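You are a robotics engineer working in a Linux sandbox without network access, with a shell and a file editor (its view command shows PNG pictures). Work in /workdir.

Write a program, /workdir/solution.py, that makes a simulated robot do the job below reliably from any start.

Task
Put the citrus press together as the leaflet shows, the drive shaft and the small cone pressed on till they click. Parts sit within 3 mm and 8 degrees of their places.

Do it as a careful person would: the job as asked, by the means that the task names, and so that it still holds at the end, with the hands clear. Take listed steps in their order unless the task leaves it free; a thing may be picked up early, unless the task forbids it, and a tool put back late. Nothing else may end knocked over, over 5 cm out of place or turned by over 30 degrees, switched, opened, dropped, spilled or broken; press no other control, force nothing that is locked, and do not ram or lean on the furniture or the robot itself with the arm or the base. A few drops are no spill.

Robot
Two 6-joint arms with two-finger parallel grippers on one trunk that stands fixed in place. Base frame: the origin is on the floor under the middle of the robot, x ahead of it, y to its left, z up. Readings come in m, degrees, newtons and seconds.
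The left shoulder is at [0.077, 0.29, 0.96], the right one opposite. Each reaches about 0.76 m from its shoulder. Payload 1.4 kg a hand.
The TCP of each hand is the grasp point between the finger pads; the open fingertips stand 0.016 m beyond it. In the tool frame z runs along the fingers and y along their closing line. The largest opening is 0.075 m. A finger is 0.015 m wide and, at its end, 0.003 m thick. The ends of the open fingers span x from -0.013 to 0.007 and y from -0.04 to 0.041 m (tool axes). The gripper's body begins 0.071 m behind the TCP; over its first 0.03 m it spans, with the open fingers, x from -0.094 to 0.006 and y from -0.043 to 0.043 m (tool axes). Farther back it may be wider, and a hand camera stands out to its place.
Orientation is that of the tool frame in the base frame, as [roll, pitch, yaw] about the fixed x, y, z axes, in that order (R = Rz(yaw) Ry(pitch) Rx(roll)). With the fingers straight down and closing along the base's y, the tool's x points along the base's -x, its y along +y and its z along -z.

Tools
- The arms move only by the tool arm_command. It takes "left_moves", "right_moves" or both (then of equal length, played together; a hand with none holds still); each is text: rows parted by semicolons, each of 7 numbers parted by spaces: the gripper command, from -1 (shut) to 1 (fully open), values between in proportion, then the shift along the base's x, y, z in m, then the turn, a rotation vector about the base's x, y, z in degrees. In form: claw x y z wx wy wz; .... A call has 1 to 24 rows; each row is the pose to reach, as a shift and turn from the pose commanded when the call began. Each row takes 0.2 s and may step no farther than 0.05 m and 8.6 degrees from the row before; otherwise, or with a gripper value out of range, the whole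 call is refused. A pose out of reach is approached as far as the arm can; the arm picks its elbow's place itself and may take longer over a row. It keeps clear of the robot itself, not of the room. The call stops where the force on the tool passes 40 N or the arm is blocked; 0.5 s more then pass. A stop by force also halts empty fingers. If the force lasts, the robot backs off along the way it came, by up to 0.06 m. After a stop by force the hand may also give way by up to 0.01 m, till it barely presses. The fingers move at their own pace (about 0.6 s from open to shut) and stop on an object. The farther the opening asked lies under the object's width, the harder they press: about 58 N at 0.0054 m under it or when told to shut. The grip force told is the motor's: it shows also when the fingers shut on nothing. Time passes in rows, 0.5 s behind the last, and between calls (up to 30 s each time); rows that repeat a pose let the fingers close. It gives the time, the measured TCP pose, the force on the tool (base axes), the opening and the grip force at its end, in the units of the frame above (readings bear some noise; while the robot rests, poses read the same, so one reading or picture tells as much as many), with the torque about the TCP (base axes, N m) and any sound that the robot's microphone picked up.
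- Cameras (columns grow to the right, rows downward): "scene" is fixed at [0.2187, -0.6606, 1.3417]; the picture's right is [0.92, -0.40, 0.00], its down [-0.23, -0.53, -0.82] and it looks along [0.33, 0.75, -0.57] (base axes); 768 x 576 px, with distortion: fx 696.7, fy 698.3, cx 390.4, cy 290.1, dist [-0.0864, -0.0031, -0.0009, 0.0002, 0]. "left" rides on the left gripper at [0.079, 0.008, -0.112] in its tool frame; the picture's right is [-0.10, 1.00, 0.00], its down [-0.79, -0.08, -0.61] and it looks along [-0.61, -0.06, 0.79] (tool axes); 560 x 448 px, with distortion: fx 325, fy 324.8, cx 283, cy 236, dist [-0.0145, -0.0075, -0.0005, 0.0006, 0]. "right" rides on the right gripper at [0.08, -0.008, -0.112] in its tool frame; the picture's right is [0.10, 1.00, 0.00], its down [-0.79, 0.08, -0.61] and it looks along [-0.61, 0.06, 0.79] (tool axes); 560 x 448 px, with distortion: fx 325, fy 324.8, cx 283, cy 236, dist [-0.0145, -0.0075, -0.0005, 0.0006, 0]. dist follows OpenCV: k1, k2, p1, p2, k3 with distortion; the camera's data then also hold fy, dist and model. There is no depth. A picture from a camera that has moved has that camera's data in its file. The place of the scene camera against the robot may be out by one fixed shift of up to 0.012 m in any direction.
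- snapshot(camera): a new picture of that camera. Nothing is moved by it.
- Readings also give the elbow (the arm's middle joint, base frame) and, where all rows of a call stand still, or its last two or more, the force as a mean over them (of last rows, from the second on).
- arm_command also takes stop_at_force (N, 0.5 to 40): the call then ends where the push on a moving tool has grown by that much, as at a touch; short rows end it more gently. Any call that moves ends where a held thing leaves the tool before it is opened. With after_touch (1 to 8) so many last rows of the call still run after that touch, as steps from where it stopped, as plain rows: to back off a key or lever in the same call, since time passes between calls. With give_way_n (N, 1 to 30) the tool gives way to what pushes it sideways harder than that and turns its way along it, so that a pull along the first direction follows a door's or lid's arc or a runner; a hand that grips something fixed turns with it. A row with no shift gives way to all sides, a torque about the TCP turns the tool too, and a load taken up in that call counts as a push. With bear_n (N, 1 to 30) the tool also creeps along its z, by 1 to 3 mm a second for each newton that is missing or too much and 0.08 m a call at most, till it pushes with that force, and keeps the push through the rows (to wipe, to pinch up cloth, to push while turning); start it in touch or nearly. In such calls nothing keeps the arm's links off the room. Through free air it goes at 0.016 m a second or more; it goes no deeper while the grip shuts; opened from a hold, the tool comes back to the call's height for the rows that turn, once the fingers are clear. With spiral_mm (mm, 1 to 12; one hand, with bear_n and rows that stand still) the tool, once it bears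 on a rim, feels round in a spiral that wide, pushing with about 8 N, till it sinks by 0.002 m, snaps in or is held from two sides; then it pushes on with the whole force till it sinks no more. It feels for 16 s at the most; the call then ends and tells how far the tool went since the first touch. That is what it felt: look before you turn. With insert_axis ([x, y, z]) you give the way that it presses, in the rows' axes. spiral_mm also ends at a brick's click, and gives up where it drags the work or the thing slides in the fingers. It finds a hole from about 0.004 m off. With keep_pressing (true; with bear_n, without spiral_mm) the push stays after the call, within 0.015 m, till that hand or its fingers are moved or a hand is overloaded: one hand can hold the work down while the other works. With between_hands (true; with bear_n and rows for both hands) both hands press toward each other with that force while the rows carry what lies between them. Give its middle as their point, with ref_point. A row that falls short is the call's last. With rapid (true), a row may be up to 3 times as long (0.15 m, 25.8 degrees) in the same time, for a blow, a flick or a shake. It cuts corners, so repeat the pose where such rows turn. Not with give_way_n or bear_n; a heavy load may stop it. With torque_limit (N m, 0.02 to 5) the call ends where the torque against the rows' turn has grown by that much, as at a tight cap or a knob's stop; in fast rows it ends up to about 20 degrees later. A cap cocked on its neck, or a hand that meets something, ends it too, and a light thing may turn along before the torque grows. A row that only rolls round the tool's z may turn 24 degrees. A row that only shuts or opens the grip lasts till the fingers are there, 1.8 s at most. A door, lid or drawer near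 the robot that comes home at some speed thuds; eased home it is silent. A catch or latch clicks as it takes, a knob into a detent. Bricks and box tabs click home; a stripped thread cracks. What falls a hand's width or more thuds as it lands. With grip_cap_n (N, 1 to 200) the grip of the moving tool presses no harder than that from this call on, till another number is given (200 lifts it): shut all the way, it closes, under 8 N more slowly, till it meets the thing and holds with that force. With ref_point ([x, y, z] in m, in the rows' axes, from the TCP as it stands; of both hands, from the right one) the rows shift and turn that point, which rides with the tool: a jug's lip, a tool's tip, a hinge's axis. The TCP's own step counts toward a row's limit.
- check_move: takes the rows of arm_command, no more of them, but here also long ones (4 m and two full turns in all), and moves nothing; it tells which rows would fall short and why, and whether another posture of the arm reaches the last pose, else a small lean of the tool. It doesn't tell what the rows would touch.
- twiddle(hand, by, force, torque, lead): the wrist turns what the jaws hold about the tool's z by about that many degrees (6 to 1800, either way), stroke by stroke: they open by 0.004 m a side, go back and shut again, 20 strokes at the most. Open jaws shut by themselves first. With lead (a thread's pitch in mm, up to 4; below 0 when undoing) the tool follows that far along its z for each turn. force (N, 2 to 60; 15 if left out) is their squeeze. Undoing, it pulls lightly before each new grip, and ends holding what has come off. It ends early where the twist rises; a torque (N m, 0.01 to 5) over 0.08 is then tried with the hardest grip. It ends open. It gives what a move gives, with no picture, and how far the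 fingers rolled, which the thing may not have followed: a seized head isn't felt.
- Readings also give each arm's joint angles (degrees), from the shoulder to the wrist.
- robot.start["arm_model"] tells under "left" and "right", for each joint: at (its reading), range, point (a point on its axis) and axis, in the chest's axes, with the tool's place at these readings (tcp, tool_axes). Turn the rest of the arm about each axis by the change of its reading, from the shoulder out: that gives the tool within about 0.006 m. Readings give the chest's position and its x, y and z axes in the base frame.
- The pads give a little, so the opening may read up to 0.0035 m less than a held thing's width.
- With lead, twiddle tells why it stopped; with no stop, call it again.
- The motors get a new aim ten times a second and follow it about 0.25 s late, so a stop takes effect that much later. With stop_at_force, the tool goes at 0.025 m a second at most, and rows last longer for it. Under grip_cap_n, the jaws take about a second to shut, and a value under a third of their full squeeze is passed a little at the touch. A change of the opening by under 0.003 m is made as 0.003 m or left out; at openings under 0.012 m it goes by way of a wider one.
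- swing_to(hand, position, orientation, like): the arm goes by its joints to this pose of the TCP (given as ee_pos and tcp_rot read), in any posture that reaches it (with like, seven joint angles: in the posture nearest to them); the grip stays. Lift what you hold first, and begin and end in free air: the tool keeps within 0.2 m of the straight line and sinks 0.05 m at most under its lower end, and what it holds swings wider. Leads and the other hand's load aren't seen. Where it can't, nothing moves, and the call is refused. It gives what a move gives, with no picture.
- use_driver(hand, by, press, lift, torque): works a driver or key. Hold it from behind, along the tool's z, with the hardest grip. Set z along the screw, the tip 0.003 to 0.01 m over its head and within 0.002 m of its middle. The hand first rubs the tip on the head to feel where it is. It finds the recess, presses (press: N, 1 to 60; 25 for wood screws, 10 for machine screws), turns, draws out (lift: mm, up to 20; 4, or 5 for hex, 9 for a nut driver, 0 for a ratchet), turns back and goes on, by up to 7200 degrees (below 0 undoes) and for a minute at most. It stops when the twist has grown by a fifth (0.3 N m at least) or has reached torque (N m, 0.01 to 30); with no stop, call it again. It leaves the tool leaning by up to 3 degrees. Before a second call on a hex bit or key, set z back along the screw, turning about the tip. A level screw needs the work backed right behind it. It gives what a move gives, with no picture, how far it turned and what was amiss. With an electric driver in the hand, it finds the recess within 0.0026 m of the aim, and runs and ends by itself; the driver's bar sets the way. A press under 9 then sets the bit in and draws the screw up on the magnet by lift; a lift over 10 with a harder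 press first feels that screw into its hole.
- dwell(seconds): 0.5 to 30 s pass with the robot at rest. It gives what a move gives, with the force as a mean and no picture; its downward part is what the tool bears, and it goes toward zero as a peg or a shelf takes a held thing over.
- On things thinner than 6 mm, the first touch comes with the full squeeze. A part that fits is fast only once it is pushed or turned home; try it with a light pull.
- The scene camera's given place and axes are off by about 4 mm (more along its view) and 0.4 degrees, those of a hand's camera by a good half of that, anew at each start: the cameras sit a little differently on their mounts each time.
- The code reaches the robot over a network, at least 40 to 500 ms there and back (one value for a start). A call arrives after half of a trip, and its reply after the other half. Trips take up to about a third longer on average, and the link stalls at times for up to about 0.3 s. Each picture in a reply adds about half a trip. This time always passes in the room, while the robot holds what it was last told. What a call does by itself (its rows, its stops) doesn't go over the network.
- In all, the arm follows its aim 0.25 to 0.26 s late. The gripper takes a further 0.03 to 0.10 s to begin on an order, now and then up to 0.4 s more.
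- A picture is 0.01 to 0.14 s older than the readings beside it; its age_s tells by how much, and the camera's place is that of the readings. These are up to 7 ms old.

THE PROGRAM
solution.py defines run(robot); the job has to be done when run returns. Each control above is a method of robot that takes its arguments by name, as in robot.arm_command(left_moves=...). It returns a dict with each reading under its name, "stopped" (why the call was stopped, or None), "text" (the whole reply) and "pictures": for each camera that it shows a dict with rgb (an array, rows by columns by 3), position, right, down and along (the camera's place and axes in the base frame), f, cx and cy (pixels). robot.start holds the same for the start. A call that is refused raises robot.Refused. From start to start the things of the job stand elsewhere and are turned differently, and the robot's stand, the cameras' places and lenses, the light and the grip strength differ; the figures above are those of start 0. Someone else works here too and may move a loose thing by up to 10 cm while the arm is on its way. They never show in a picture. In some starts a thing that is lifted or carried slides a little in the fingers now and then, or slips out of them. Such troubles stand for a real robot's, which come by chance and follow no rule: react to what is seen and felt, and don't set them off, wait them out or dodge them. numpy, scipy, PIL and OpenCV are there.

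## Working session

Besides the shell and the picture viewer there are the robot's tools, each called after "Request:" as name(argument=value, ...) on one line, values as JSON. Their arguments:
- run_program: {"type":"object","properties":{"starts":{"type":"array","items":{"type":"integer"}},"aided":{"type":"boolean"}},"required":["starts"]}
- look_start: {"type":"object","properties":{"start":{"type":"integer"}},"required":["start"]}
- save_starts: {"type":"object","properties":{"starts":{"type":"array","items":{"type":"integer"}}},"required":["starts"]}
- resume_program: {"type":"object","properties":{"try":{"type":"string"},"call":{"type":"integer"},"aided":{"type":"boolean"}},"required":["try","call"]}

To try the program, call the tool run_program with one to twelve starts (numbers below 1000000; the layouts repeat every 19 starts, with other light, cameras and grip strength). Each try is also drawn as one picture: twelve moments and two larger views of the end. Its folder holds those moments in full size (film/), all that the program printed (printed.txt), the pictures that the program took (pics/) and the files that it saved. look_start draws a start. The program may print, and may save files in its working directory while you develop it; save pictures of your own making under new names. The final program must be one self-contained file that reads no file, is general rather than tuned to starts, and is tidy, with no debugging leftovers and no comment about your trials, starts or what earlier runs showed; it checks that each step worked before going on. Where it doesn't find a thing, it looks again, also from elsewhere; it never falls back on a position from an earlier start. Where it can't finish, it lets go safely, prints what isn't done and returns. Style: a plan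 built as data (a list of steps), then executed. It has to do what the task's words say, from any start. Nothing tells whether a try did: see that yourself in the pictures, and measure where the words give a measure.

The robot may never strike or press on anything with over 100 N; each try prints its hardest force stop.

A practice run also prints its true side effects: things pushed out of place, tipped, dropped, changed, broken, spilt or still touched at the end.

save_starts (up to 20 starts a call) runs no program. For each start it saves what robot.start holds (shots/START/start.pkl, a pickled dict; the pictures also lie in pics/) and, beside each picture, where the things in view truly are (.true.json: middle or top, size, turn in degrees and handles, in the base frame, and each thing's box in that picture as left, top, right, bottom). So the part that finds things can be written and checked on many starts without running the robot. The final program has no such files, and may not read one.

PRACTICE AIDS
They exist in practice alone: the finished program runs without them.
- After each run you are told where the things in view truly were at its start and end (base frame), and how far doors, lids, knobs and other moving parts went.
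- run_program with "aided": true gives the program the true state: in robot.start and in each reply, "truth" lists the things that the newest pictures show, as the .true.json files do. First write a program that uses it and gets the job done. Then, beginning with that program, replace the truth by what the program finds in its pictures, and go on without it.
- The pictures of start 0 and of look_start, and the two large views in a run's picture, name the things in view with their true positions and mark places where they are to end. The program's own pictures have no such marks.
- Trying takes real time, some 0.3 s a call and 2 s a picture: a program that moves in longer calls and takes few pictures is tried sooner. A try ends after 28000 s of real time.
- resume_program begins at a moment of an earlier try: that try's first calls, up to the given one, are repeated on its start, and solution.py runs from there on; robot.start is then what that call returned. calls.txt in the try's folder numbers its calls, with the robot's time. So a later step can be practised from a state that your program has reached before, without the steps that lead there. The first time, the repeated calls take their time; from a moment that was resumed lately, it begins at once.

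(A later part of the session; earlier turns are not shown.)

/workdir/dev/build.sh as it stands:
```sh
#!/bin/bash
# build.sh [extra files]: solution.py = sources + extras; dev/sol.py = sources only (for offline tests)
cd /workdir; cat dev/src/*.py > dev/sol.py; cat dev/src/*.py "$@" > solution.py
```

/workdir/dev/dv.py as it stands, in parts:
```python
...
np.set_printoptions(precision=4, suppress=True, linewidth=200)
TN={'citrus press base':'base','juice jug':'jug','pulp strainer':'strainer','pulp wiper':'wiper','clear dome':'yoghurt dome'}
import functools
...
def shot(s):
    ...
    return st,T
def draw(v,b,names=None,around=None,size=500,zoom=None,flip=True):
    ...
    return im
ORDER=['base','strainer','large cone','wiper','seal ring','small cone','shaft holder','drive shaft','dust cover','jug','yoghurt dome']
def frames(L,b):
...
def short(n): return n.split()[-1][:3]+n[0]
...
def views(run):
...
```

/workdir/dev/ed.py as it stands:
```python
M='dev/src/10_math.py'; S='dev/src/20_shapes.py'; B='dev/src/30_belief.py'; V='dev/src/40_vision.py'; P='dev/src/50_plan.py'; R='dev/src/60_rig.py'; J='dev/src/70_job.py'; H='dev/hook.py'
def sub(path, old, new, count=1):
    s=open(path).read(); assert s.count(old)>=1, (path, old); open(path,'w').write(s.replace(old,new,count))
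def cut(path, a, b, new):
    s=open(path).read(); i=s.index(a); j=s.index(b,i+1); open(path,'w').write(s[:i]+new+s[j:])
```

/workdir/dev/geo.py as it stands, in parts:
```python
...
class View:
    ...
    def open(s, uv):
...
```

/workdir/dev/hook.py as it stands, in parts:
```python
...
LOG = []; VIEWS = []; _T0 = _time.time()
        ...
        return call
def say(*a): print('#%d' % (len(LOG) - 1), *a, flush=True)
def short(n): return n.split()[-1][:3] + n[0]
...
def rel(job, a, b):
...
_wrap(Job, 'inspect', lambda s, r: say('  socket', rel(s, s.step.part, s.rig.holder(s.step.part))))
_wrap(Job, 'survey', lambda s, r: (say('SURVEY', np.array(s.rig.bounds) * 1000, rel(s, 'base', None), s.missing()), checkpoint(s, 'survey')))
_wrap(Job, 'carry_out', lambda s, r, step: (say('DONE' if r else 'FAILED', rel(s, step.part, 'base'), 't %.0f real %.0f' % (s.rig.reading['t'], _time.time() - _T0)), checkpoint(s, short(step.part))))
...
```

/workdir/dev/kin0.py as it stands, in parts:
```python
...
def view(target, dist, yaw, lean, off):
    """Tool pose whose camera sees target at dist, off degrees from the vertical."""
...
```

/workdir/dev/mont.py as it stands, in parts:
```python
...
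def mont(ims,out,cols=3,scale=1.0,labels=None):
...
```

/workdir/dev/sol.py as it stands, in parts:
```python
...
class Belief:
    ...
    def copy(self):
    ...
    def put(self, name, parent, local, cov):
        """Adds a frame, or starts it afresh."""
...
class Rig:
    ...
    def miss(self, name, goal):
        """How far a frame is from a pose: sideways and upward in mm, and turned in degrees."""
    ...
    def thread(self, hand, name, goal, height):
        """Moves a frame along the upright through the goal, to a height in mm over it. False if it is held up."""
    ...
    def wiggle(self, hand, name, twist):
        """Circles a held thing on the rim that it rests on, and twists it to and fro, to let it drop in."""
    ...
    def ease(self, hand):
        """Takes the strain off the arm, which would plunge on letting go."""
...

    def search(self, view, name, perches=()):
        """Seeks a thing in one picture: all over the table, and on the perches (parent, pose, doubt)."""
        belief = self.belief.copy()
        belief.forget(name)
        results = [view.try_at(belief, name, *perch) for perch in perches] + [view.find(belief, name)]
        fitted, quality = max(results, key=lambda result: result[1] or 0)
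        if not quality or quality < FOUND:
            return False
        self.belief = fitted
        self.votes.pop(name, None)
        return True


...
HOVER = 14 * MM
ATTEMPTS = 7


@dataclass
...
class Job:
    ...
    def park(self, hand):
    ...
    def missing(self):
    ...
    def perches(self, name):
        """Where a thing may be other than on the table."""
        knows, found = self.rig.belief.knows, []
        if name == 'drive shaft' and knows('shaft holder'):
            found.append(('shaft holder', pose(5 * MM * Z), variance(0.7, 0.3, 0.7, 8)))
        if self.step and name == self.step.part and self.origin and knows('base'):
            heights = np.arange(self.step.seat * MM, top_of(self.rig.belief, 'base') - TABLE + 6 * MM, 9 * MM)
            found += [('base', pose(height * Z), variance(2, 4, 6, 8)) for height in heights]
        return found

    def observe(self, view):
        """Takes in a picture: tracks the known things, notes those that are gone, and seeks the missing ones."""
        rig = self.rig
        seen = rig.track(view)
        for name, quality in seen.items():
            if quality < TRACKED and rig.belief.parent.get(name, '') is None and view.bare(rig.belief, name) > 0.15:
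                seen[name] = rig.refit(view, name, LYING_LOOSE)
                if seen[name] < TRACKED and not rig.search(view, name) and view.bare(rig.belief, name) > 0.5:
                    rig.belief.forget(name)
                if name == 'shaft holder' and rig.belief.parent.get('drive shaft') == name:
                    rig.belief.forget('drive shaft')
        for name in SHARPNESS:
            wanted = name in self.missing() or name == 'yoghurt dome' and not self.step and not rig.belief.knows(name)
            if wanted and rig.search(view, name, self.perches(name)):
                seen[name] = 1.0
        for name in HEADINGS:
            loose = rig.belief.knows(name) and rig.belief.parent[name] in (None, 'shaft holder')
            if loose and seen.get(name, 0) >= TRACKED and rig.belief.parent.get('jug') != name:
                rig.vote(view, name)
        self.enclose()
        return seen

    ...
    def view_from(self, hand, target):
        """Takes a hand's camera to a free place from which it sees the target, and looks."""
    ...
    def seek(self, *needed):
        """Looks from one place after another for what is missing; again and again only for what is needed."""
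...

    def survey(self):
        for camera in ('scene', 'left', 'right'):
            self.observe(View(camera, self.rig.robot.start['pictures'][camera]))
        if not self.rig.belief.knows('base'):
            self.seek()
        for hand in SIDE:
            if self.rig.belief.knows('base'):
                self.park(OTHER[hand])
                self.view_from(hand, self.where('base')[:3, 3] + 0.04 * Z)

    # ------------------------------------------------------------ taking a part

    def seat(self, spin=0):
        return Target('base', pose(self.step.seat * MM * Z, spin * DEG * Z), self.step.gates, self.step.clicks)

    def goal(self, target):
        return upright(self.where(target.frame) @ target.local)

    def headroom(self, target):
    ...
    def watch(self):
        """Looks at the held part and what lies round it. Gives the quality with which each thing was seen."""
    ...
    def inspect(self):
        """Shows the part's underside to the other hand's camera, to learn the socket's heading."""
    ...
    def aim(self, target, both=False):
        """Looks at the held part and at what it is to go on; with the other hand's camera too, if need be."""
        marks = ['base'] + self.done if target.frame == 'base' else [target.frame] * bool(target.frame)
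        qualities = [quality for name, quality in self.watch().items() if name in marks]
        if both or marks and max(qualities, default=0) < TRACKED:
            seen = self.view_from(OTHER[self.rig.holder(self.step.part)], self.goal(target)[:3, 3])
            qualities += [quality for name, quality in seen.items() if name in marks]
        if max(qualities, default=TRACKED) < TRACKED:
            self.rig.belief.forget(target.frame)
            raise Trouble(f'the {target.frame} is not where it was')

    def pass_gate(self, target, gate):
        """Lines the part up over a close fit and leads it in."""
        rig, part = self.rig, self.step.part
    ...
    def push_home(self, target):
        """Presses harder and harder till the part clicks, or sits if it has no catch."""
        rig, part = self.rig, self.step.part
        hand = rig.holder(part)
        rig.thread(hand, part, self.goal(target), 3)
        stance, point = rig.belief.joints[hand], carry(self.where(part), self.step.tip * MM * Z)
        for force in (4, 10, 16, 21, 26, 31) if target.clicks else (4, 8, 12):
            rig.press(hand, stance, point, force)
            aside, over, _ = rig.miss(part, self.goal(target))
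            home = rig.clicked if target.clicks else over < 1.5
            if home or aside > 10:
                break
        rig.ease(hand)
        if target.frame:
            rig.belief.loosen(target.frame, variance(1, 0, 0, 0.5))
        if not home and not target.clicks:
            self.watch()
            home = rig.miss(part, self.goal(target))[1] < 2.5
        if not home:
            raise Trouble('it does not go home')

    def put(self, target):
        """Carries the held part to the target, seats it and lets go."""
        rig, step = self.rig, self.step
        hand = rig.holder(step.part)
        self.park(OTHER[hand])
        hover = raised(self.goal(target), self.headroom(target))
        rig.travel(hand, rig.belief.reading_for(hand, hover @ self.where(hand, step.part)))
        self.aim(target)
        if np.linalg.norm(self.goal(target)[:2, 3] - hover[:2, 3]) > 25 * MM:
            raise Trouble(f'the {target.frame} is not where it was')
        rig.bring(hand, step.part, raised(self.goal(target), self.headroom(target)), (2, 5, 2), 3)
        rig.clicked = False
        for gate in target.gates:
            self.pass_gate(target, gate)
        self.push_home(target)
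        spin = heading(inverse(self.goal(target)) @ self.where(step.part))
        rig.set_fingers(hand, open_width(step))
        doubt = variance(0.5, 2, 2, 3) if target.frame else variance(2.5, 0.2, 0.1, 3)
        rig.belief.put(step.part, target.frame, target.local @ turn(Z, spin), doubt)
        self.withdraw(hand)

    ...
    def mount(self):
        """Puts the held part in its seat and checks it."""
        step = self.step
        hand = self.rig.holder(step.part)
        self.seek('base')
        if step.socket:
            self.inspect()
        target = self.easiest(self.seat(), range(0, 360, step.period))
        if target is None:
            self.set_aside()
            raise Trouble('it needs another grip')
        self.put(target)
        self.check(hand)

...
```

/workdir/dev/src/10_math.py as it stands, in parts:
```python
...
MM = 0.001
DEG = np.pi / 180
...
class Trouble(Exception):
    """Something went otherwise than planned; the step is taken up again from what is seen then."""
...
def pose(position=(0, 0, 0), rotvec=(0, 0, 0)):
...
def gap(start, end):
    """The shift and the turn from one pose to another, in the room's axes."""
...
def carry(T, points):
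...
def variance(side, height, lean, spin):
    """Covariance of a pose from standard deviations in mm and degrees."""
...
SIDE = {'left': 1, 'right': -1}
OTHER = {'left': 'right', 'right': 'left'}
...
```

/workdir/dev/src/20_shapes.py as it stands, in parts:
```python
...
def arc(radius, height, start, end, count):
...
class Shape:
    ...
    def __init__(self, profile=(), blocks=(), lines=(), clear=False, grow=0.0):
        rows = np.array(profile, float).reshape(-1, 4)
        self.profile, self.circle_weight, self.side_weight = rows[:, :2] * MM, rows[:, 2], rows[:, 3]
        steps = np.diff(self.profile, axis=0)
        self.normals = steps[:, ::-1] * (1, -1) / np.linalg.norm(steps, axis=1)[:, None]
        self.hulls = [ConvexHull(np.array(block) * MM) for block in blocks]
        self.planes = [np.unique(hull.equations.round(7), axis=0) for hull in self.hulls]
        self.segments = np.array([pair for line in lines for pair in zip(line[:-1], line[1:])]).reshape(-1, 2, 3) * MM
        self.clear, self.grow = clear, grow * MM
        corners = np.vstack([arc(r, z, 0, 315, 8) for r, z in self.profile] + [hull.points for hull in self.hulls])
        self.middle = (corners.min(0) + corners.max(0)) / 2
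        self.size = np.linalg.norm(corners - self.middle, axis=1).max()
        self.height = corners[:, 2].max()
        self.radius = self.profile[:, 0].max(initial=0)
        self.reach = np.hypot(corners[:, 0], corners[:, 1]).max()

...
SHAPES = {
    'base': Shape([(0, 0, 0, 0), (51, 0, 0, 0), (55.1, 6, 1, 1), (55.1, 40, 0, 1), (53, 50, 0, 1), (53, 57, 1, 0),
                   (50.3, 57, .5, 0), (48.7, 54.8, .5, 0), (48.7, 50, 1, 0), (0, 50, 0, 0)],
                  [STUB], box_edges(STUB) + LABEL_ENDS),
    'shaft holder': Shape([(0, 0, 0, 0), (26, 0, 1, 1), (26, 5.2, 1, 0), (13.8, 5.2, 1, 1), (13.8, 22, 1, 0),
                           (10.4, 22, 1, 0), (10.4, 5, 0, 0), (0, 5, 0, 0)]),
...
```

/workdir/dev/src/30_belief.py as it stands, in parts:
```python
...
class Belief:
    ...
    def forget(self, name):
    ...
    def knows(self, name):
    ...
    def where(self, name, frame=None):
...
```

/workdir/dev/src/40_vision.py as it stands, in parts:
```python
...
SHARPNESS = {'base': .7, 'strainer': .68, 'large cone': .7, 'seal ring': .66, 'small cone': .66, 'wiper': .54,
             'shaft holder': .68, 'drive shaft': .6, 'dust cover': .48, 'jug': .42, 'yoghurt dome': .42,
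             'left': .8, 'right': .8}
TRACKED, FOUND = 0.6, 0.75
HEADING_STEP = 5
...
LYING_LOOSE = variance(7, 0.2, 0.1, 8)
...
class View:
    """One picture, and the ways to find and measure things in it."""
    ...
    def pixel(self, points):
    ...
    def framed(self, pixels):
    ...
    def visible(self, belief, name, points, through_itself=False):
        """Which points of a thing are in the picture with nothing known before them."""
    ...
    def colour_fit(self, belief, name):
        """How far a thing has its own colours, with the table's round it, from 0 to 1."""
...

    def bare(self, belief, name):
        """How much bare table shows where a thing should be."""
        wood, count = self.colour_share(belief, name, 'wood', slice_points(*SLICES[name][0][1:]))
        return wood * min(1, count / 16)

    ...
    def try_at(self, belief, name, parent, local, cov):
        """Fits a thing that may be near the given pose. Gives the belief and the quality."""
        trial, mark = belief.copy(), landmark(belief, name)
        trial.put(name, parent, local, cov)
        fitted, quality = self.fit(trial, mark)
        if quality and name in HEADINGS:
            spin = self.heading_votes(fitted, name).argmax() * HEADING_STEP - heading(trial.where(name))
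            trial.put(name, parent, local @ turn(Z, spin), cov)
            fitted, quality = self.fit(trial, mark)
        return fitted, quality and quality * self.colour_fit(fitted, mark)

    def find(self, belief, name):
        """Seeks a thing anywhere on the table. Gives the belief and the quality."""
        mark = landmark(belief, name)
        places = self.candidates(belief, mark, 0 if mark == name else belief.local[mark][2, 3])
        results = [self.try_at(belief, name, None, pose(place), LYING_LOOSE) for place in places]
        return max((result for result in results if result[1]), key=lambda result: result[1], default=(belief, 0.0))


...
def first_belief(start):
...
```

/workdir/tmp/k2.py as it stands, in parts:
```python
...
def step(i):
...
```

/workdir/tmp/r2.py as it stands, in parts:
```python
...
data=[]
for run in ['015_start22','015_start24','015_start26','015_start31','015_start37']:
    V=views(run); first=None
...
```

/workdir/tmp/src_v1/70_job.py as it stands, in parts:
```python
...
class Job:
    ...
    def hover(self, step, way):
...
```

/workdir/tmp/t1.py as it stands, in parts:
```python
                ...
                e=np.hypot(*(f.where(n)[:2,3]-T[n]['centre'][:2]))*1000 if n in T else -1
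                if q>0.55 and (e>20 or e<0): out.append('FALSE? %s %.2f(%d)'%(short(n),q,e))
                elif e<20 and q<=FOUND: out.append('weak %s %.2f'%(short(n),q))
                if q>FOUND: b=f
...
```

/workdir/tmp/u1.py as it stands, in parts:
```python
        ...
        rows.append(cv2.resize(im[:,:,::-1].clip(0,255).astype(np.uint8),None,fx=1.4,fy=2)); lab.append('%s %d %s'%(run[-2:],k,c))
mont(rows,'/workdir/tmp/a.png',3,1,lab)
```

View /workdir/tmp/b.png

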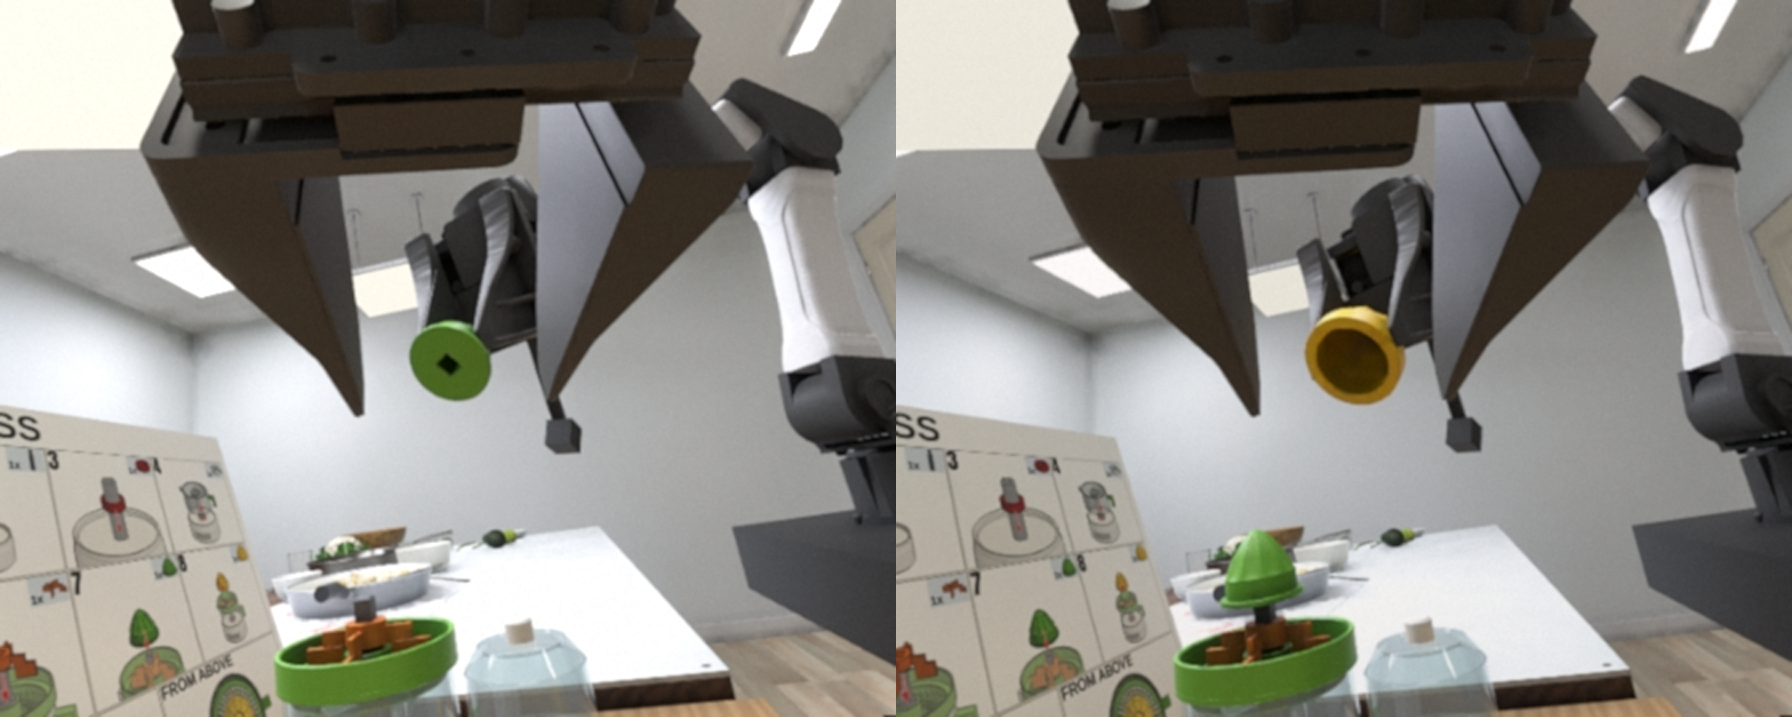

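```bash
cd /workdir && grep -n "in hand" runs/015_start{24,31,37}/printed.txt runs/010_start2/printed.txt| awk '$0 ~ / w 2[0-2]\./' | cut -c1-140 | grep -v "w 22.[5-9]" | tail -12; cd dev; python - <<'E'
from dv import *
V=views('015_start22'); ims=[]; lab=[]
for k,which,raw in ((56,4,0),(64,4,0),(65,4,0),(65,4,1),(71,3,0),(71,3,1)):
    i,c,d=V[k][:3]; b=V[k][which]
    ims.append(draw(View(c,d),b,['-'] if raw else ['dust cover',c],around='dust cover',size=400)); lab.append(str(k))
b=V[70][4].copy(); b.put('dust cover','base',V[71][3].local['dust cover'],LYING_LOOSE)
for raw in (0,1): ims.append(draw(View(*V[70][1:3]),b,['-'] if raw else ['dust cover'],around='dust cover',size=400)); lab.append('70')
mont(ims,'/workdir/tmp/a.png',4,1,lab)
E
```

```text
runs/015_start24/printed.txt:186:#352    in hand [45.5  0.  87. ] lean 29.3 w 20.2 f 59.1
runs/015_start24/printed.txt:188:#355    in hand [45.4 -0.  87. ] lean 29.2 w 20.2 f 58.7
runs/015_start24/printed.txt:191:#366    in hand [45.5 -0.  87.1] lean 29.3 w 20.2 f 59.5
runs/015_start31/printed.txt:252:#493    in hand [62.3 -0.5 74.4] lean 43.4 w 20.3 f 52.0
runs/015_start31/printed.txt:254:#497    in hand [62.3 -0.4 74.4] lean 43.4 w 20.3 f 52.1
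runs/015_start31/printed.txt:257:#507    in hand [62.3 -0.3 74.4] lean 43.4 w 20.3 f 52.3
runs/015_start37/printed.txt:155:#304    in hand [32.4  0.1 91.6] lean 21.6 w 20.4 f 59.0
runs/015_start37/printed.txt:157:#307    in hand [32.4  0.1 91.7] lean 21.6 w 20.4 f 58.9
runs/015_start37/printed.txt:160:#316    in hand [32.5  0.  91.7] lean 21.6 w 20.4 f 58.7
runs/010_start2/printed.txt:180:#348    in hand [35.3  0.5 91.2] lean 22.2 w 20.4 f 56.9
runs/010_start2/printed.txt:182:#352    in hand [35.4  0.4 91.2] lean 22.3 w 20.4 f 56.9
runs/010_start2/printed.txt:185:#360    in hand [35.5  0.2 91.3] lean 22.3 w 20.3 f 57.0
```

View /workdir/tmp/a.png

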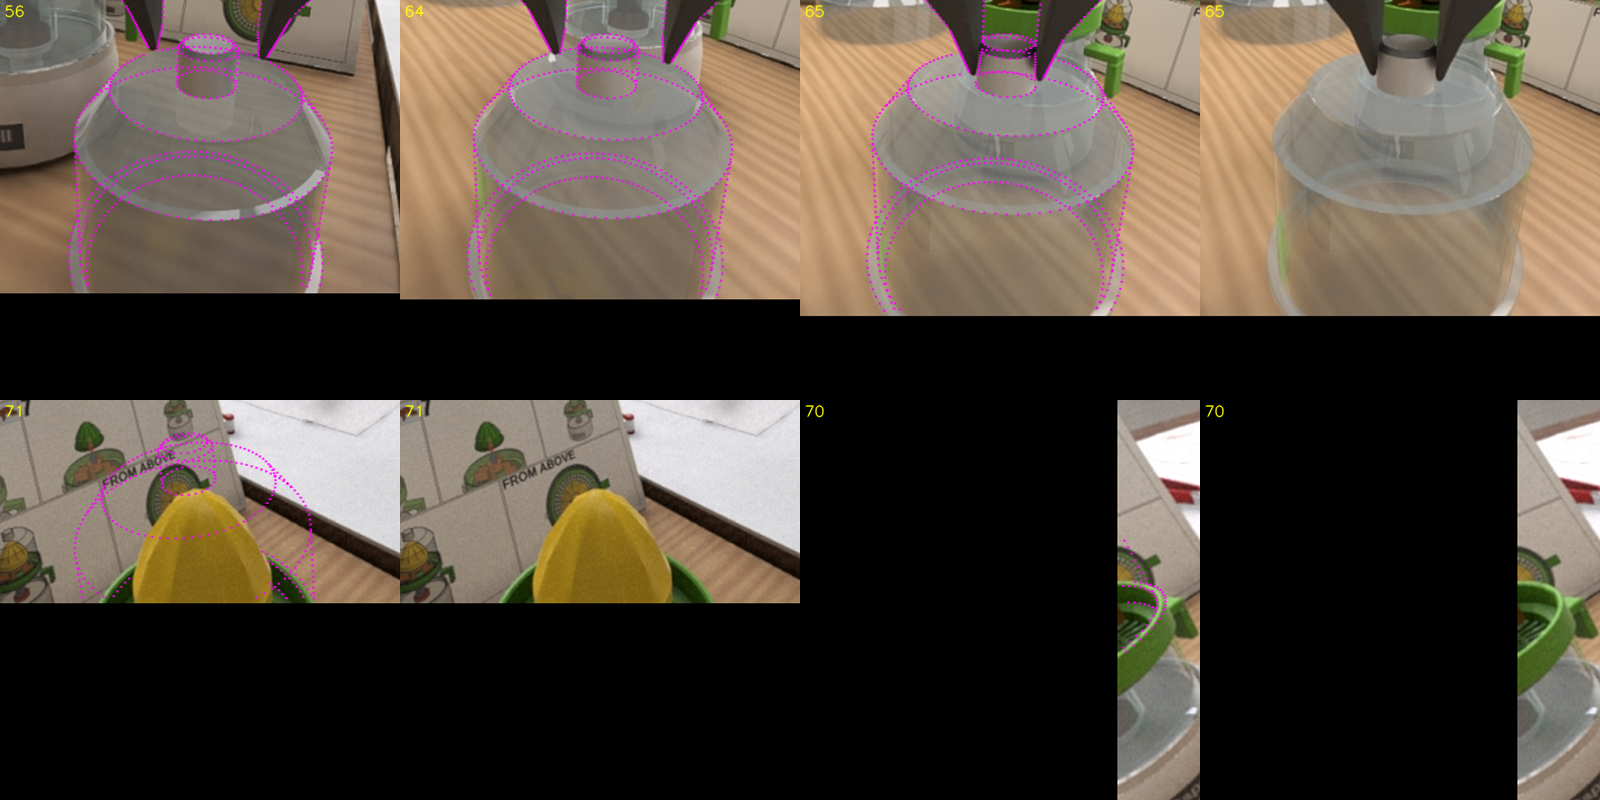

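```bash
cd /workdir && python - <<'E'
import sys; sys.path.insert(0,'dev')
from ed import *
sub(V,"""        return fitted, quality and quality * self.colour_fit(fitted, mark)
""","""        inside = self.framed(self.pixel(carry(fitted.where(mark, self.lens), SHAPES[mark].corners))).mean()
        return fitted, quality and quality * self.colour_fit(fitted, mark) * min(1, inside / 0.7)
""")
sub(S,"        corners = np.vstack([arc(r, z, 0, 315, 8) for r, z in self.profile] + [hull.points for hull in self.hulls])\n",
"        self.corners = corners = np.vstack([arc(r, z, 0, 315, 8) for r, z in self.profile] + [h.points for h in self.hulls])\n")
# heading lead
sub(R,"    def search(self, view","""    def lead(self, name):
        \"\"\"By how many votes the best heading of a thing leads those a quarter or a half turn from it.\"\"\"
        votes = self.votes.get(name, np.zeros(4))
        quarters = np.roll(votes, -votes.argmax())[::len(votes) // 4]
        return quarters[0] - quarters[1:].max()

    def search(self, view""")
cut(J,"    def survey(self):","    # ------------------------------------------------------------ taking a part","""    def go_round(self):
        \"\"\"Looks at the base from both sides, which shows where its label is.\"\"\"
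        for hand in SIDE:
            self.park(OTHER[hand])
            self.view_from(hand, self.where('base')[:3, 3] + 0.04 * Z)

    def survey(self):
        for camera in ('scene', 'left', 'right'):
            self.observe(View(camera, self.rig.robot.start['pictures'][camera]))
        if not self.rig.belief.knows('base'):
            self.seek('base')
        self.go_round()

""")
sub(J,"""        if step.socket:
            self.inspect()
""","""        if step.period == 360 and self.rig.lead('base') < CLEAR_LEAD:
            self.go_round()
        if step.socket:
            self.inspect()
""")
sub(J,"ATTEMPTS = 7\n","ATTEMPTS = 7\nCLEAR_LEAD = 20\n")
sub(J,"""            found += [('base', pose(height * Z), variance(2, 4, 6, 8)) for height in heights]
""","""            found += [('base', pose(height * Z), variance(2, 4, 6, 8)) for height in heights]
            if name == 'seal ring':
                found += [('base', pose(spot * MM), variance(7, 0.3, 1, 8)) for spot in arc(29, 50, 0, 315, 8)]
""")
sub(J,"""        qualities = [quality for name, quality in self.watch().items() if name in marks]
""","""        expected = self.goal(target)
        qualities = [quality for name, quality in self.watch().items() if name in marks]
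""")
sub(J,"""            self.rig.belief.forget(target.frame)
            raise Trouble(f'the {target.frame} is not where it was')
""","""            self.rig.belief.forget(target.frame)
        shift, spin = np.linalg.norm(gap(expected, self.goal(target)).reshape(2, 3), axis=1)
        if shift > 25 * MM or spin > 15 * DEG:
            raise Trouble(f'the {target.frame} is not where it was')
""")
sub(J,"""        if np.linalg.norm(self.goal(target)[:2, 3] - hover[:2, 3]) > 25 * MM:
            raise Trouble(f'the {target.frame} is not where it was')
""","")
sub(J,"""        rig.thread(hand, part, self.goal(target), 3)
        stance""","""        if not rig.thread(hand, part, self.goal(target), 3) and rig.miss(part, self.goal(target))[1] > 7:
            rig.wiggle(hand, part, 0)
            rig.ease(hand)
            rig.thread(hand, part, self.goal(target), 3)
        stance""")
# hook: details to a file
sub(H,"def say(*a): print('#%d' % (len(LOG) - 1), *a, flush=True)","""_F = open('detail.txt', 'w'); _print = print
def say(*a): _print('#%d' % (len(LOG) - 1), *a, file=_F, flush=True)
def print(*a): say('!!', *a); _print('#%d' % (len(LOG) - 1), *a, flush=True)""")
sub(H,"rel(s, 'base', None), s.missing())","rel(s, 'base', None), s.missing(), 'lead', s.rig.lead('base'))")
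E
grep -n "def where" -A8 dev/src/30_belief.py | head -12; dev/build.sh dev/hook.py; (python tmp/t1.py 0 1 2 3 4 5 6 7 8 > tmp/o1 & python tmp/t1.py 9 10 11 12 13 14 15 16 17 18 > tmp/o2; wait); cat tmp/o1 tmp/o2 | grep "right\|FALSE\|weak"
```

```text
98:    def where(self, name, frame=None):
99-        if frame:
100-            return inverse(self.where(frame)) @ self.where(name)
101-        if name in SIDE:
102-            return self.tcp_at(name, self.joints[name])
103-        if name and name not in self.parent:
104-            raise Trouble(f'the {name} is not where it was')
105-        return self.where(self.parent[name]) @ self.local[name] if name else np.eye(4)
106-
0 right  | missing []
1 left FALSE? covd 0.73(27) | missing ['covd']
1 right  | missing []
2 scene weak domy 0.58 | missing ['covd', 'domy']
2 right  | missing []
3 scene FALSE? covd 0.77(314) | missing ['jugj']
3 left FALSE? jugj 0.65(306) | missing ['jugj']
3 right FALSE? jugj 0.66(323) | missing ['jugj']
4 left FALSE? jugj 0.97(147) | missing []
4 right  | missing []
5 scene weak wipw 0.66 FALSE? domy 1.01(-1) | missing ['wipw', 'cons', 'hols', 'shad', 'jugj']
5 left FALSE? cons 1.15(25) FALSE? jugj 1.02(35) | missing ['wipw', 'hols', 'shad']
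5 right  | missing ['hols', 'shad']
6 scene weak domy 0.43 | missing ['strs', 'conl', 'rins', 'covd', 'domy']
6 right  | missing []
7 scene weak wipw 0.49 weak domy 0.30 | missing ['wipw', 'shad', 'jugj', 'domy']
7 left weak shad 0.49 | missing ['shad']
7 right weak shad 0.01 | missing ['shad']
8 scene FALSE? basb 0.78(26) FALSE? strs 0.91(33) FALSE? conl 1.00(25) FALSE? wipw 1.01(22) FALSE? rins 0.86(23) FALSE? cons 1.01(29) FALSE? hols 0.99(21) FALSE? shad 1.27(21) FALSE? jugj 1.00(27) weak domy 0.50 | missing ['covd', 'domy']
8 right  | missing []
9 right  | missing []
10 scene weak rins 0.52 weak hols 0.68 | missing ['wipw', 'rins', 'hols', 'shad', 'jugj', 'domy']
10 left weak wipw 0.52 FALSE? domy 0.85(318) | missing ['wipw']
10 right FALSE? wipw 0.86(22) | missing []
11 right  | missing []
12 right  | missing []
13 right  | missing []
14 scene weak rins 0.59 | missing ['rins', 'domy']
14 left weak rins 0.64 | missing ['rins']
14 right  | missing ['rins']
15 scene FALSE? jugj 0.65(269) | missing ['jugj', 'domy']
15 left FALSE? domy 0.72(325) | missing ['domy']
15 right  | missing ['domy']
16 right  | missing []
17 scene weak domy 0.71 | missing ['covd', 'domy']
17 right  | missing []
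18 scene FALSE? strs 0.64(22) | missing ['basb', 'strs', 'conl', 'covd']
18 left FALSE? basb 0.59(163) | missing ['basb', 'conl']
18 right  | missing ['conl']
```

```bash
cd /workdir && cat > tmp/t8.py <<'E'
import sys; sys.path.insert(0,'dev')
from dv import *
ims=[];lab=[]
for a in sys.argv[1:]:
    s,c0,name=a.split(':'); name=[n for n in ORDER if short(n)==name][0]
    st,T=shot(s); b=first_belief(st); done=False
    for cam in ('scene','left','right'):
        v=View(cam,st['pictures'][cam])
        for n in ORDER:
            if b.knows(n) or n=='drive shaft': continue
            f,q=v.find(b,n)
            if cam==c0 and n==name:
                ims.append(draw(v,f,[n],around=n,size=400,zoom=2.2)); lab.append('%s %.2f'%(a,q)); done=True
                print(a,f.where(n)[:2,3],{short(k):np.round(T[k]['centre'][:2],3).tolist() for k in ('jug','dust cover','yoghurt dome') if k in T}); break
            if q and q>FOUND: b=f
        if done: break
mont(ims,'/workdir/tmp/a.png',4,1,lab)
E
python tmp/t8.py 3:scene:covd 4:left:jugj 10:left:domy 1:left:covd
```

```text
3:scene:covd [0.5858 0.1212] {'jugj': [0.579, 0.13], 'covd': [0.447, -0.16], 'domy': [0.535, 0.305]}
4:left:jugj [0.691  0.0837] {'jugj': [0.579, 0.18], 'covd': [0.437, -0.115], 'domy': [0.535, 0.355]}
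10:left:domy [0.7419 0.0169] {'jugj': [0.579, 0.08], 'covd': [0.438, -0.223], 'domy': [0.535, 0.255]}
1:left:covd [ 0.4155 -0.1397] {'jugj': [0.529, 0.18], 'covd': [0.407, -0.114], 'domy': [0.485, 0.355]}
```

View /workdir/tmp/a.png

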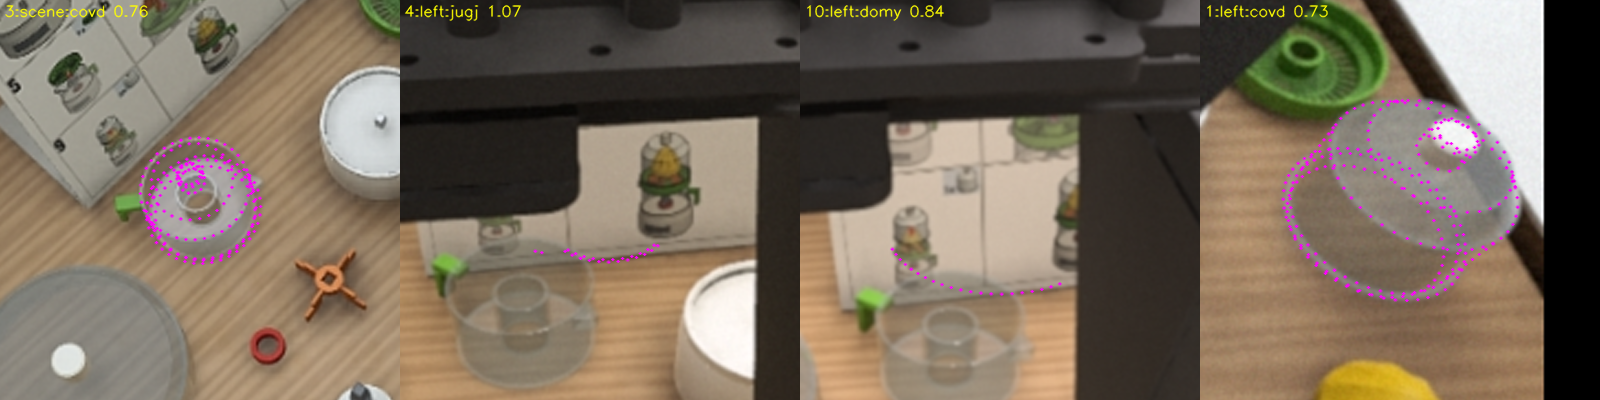

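```bash
cd /workdir && python - <<'E'
import sys; sys.path.insert(0,'dev')
from ed import *
cut(V,"        inside = self.framed(","    def find(","""        return fitted, quality and quality * self.colour_fit(fitted, mark) * min(1, self.shown(fitted, mark) / 0.55)

""")
sub(V,"    def bare(self","""    def shown(self, belief, name):
        \"\"\"The share of a thing that is in the picture with nothing else before it.\"\"\"
        return self.visible(belief, name, SHAPES[name].corners, through_itself=True).mean()

    def bare(self""")
sub(V,"""        return max((result for result in results if result[1]), key=lambda result: result[1], default=(belief, 0.0))
""","""        fitted, quality = max(results, key=lambda result: result[1] or 0, default=(belief, 0.0))
        if quality and name in LOOKALIKE and not belief.knows(LOOKALIKE[name]):
            quality *= quality > (self.try_at(belief, LOOKALIKE[name], None, fitted.where(name), LYING_LOOSE)[1] or 0)
        return fitted, quality
""")
sub(V,"TRACKED, FOUND = ","LOOKALIKE = {'jug': 'dust cover', 'dust cover': 'jug'}\nTRACKED, FOUND = ")
sub(V,"'dust cover': .48, 'jug': .42,","'jug': .42, 'dust cover': .48,")
sub(J,"""            if quality < TRACKED and rig.belief.parent.get(name, '') is None and view.bare(rig.belief, name) > 0.15:
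""","""            if quality >= TRACKED or rig.belief.parent.get(name, '') is not None:
                continue
            if view.bare(rig.belief, name) > 0.15 or name in LOOKALIKE and view.shown(rig.belief, name) > 0.7:
""")
sub('dev/dv.py',"'dust cover','jug',","'jug','dust cover',")
E
sed -i 's/e>20 or e<0/e>36 or e<0/; s/e<20 and/e<=36 and/' tmp/t1.py; dev/build.sh dev/hook.py; (python tmp/t1.py 0 1 2 3 4 5 6 7 8 > tmp/o1 & python tmp/t1.py 9 10 11 12 13 14 15 16 17 18 > tmp/o2; wait); cat tmp/o1 tmp/o2 | grep "right.*\['\|FALSE"
```

```text
2 right  | missing ['domy']
5 right weak domy 0.20 | missing ['hols', 'shad', 'domy']
6 right weak domy 0.61 | missing ['domy']
7 right  | missing ['shad']
9 right weak strs 0.72 | missing ['strs']
10 right  | missing ['domy']
15 right  | missing ['domy']
17 right weak strs 0.36 | missing ['strs']
18 left FALSE? basb 0.59(163) | missing ['basb', 'conl']
18 right  | missing ['conl']
```

```bash
cd /workdir && python - <<'E'
import sys; sys.path.insert(0,'dev')
from ed import *
sub(H,"'lead', s.rig.lead('base'))","'lead', s.rig.lead('base'), 'dome', s.rig.belief.knows('yoghurt dome'))")
E
dev/build.sh dev/hook.py; python -m pyflakes solution.py 2>&1 | head; python -c "import ast;ast.parse(open('solution.py').read())"
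```

```text
python3.13: No module named pyflakes
```

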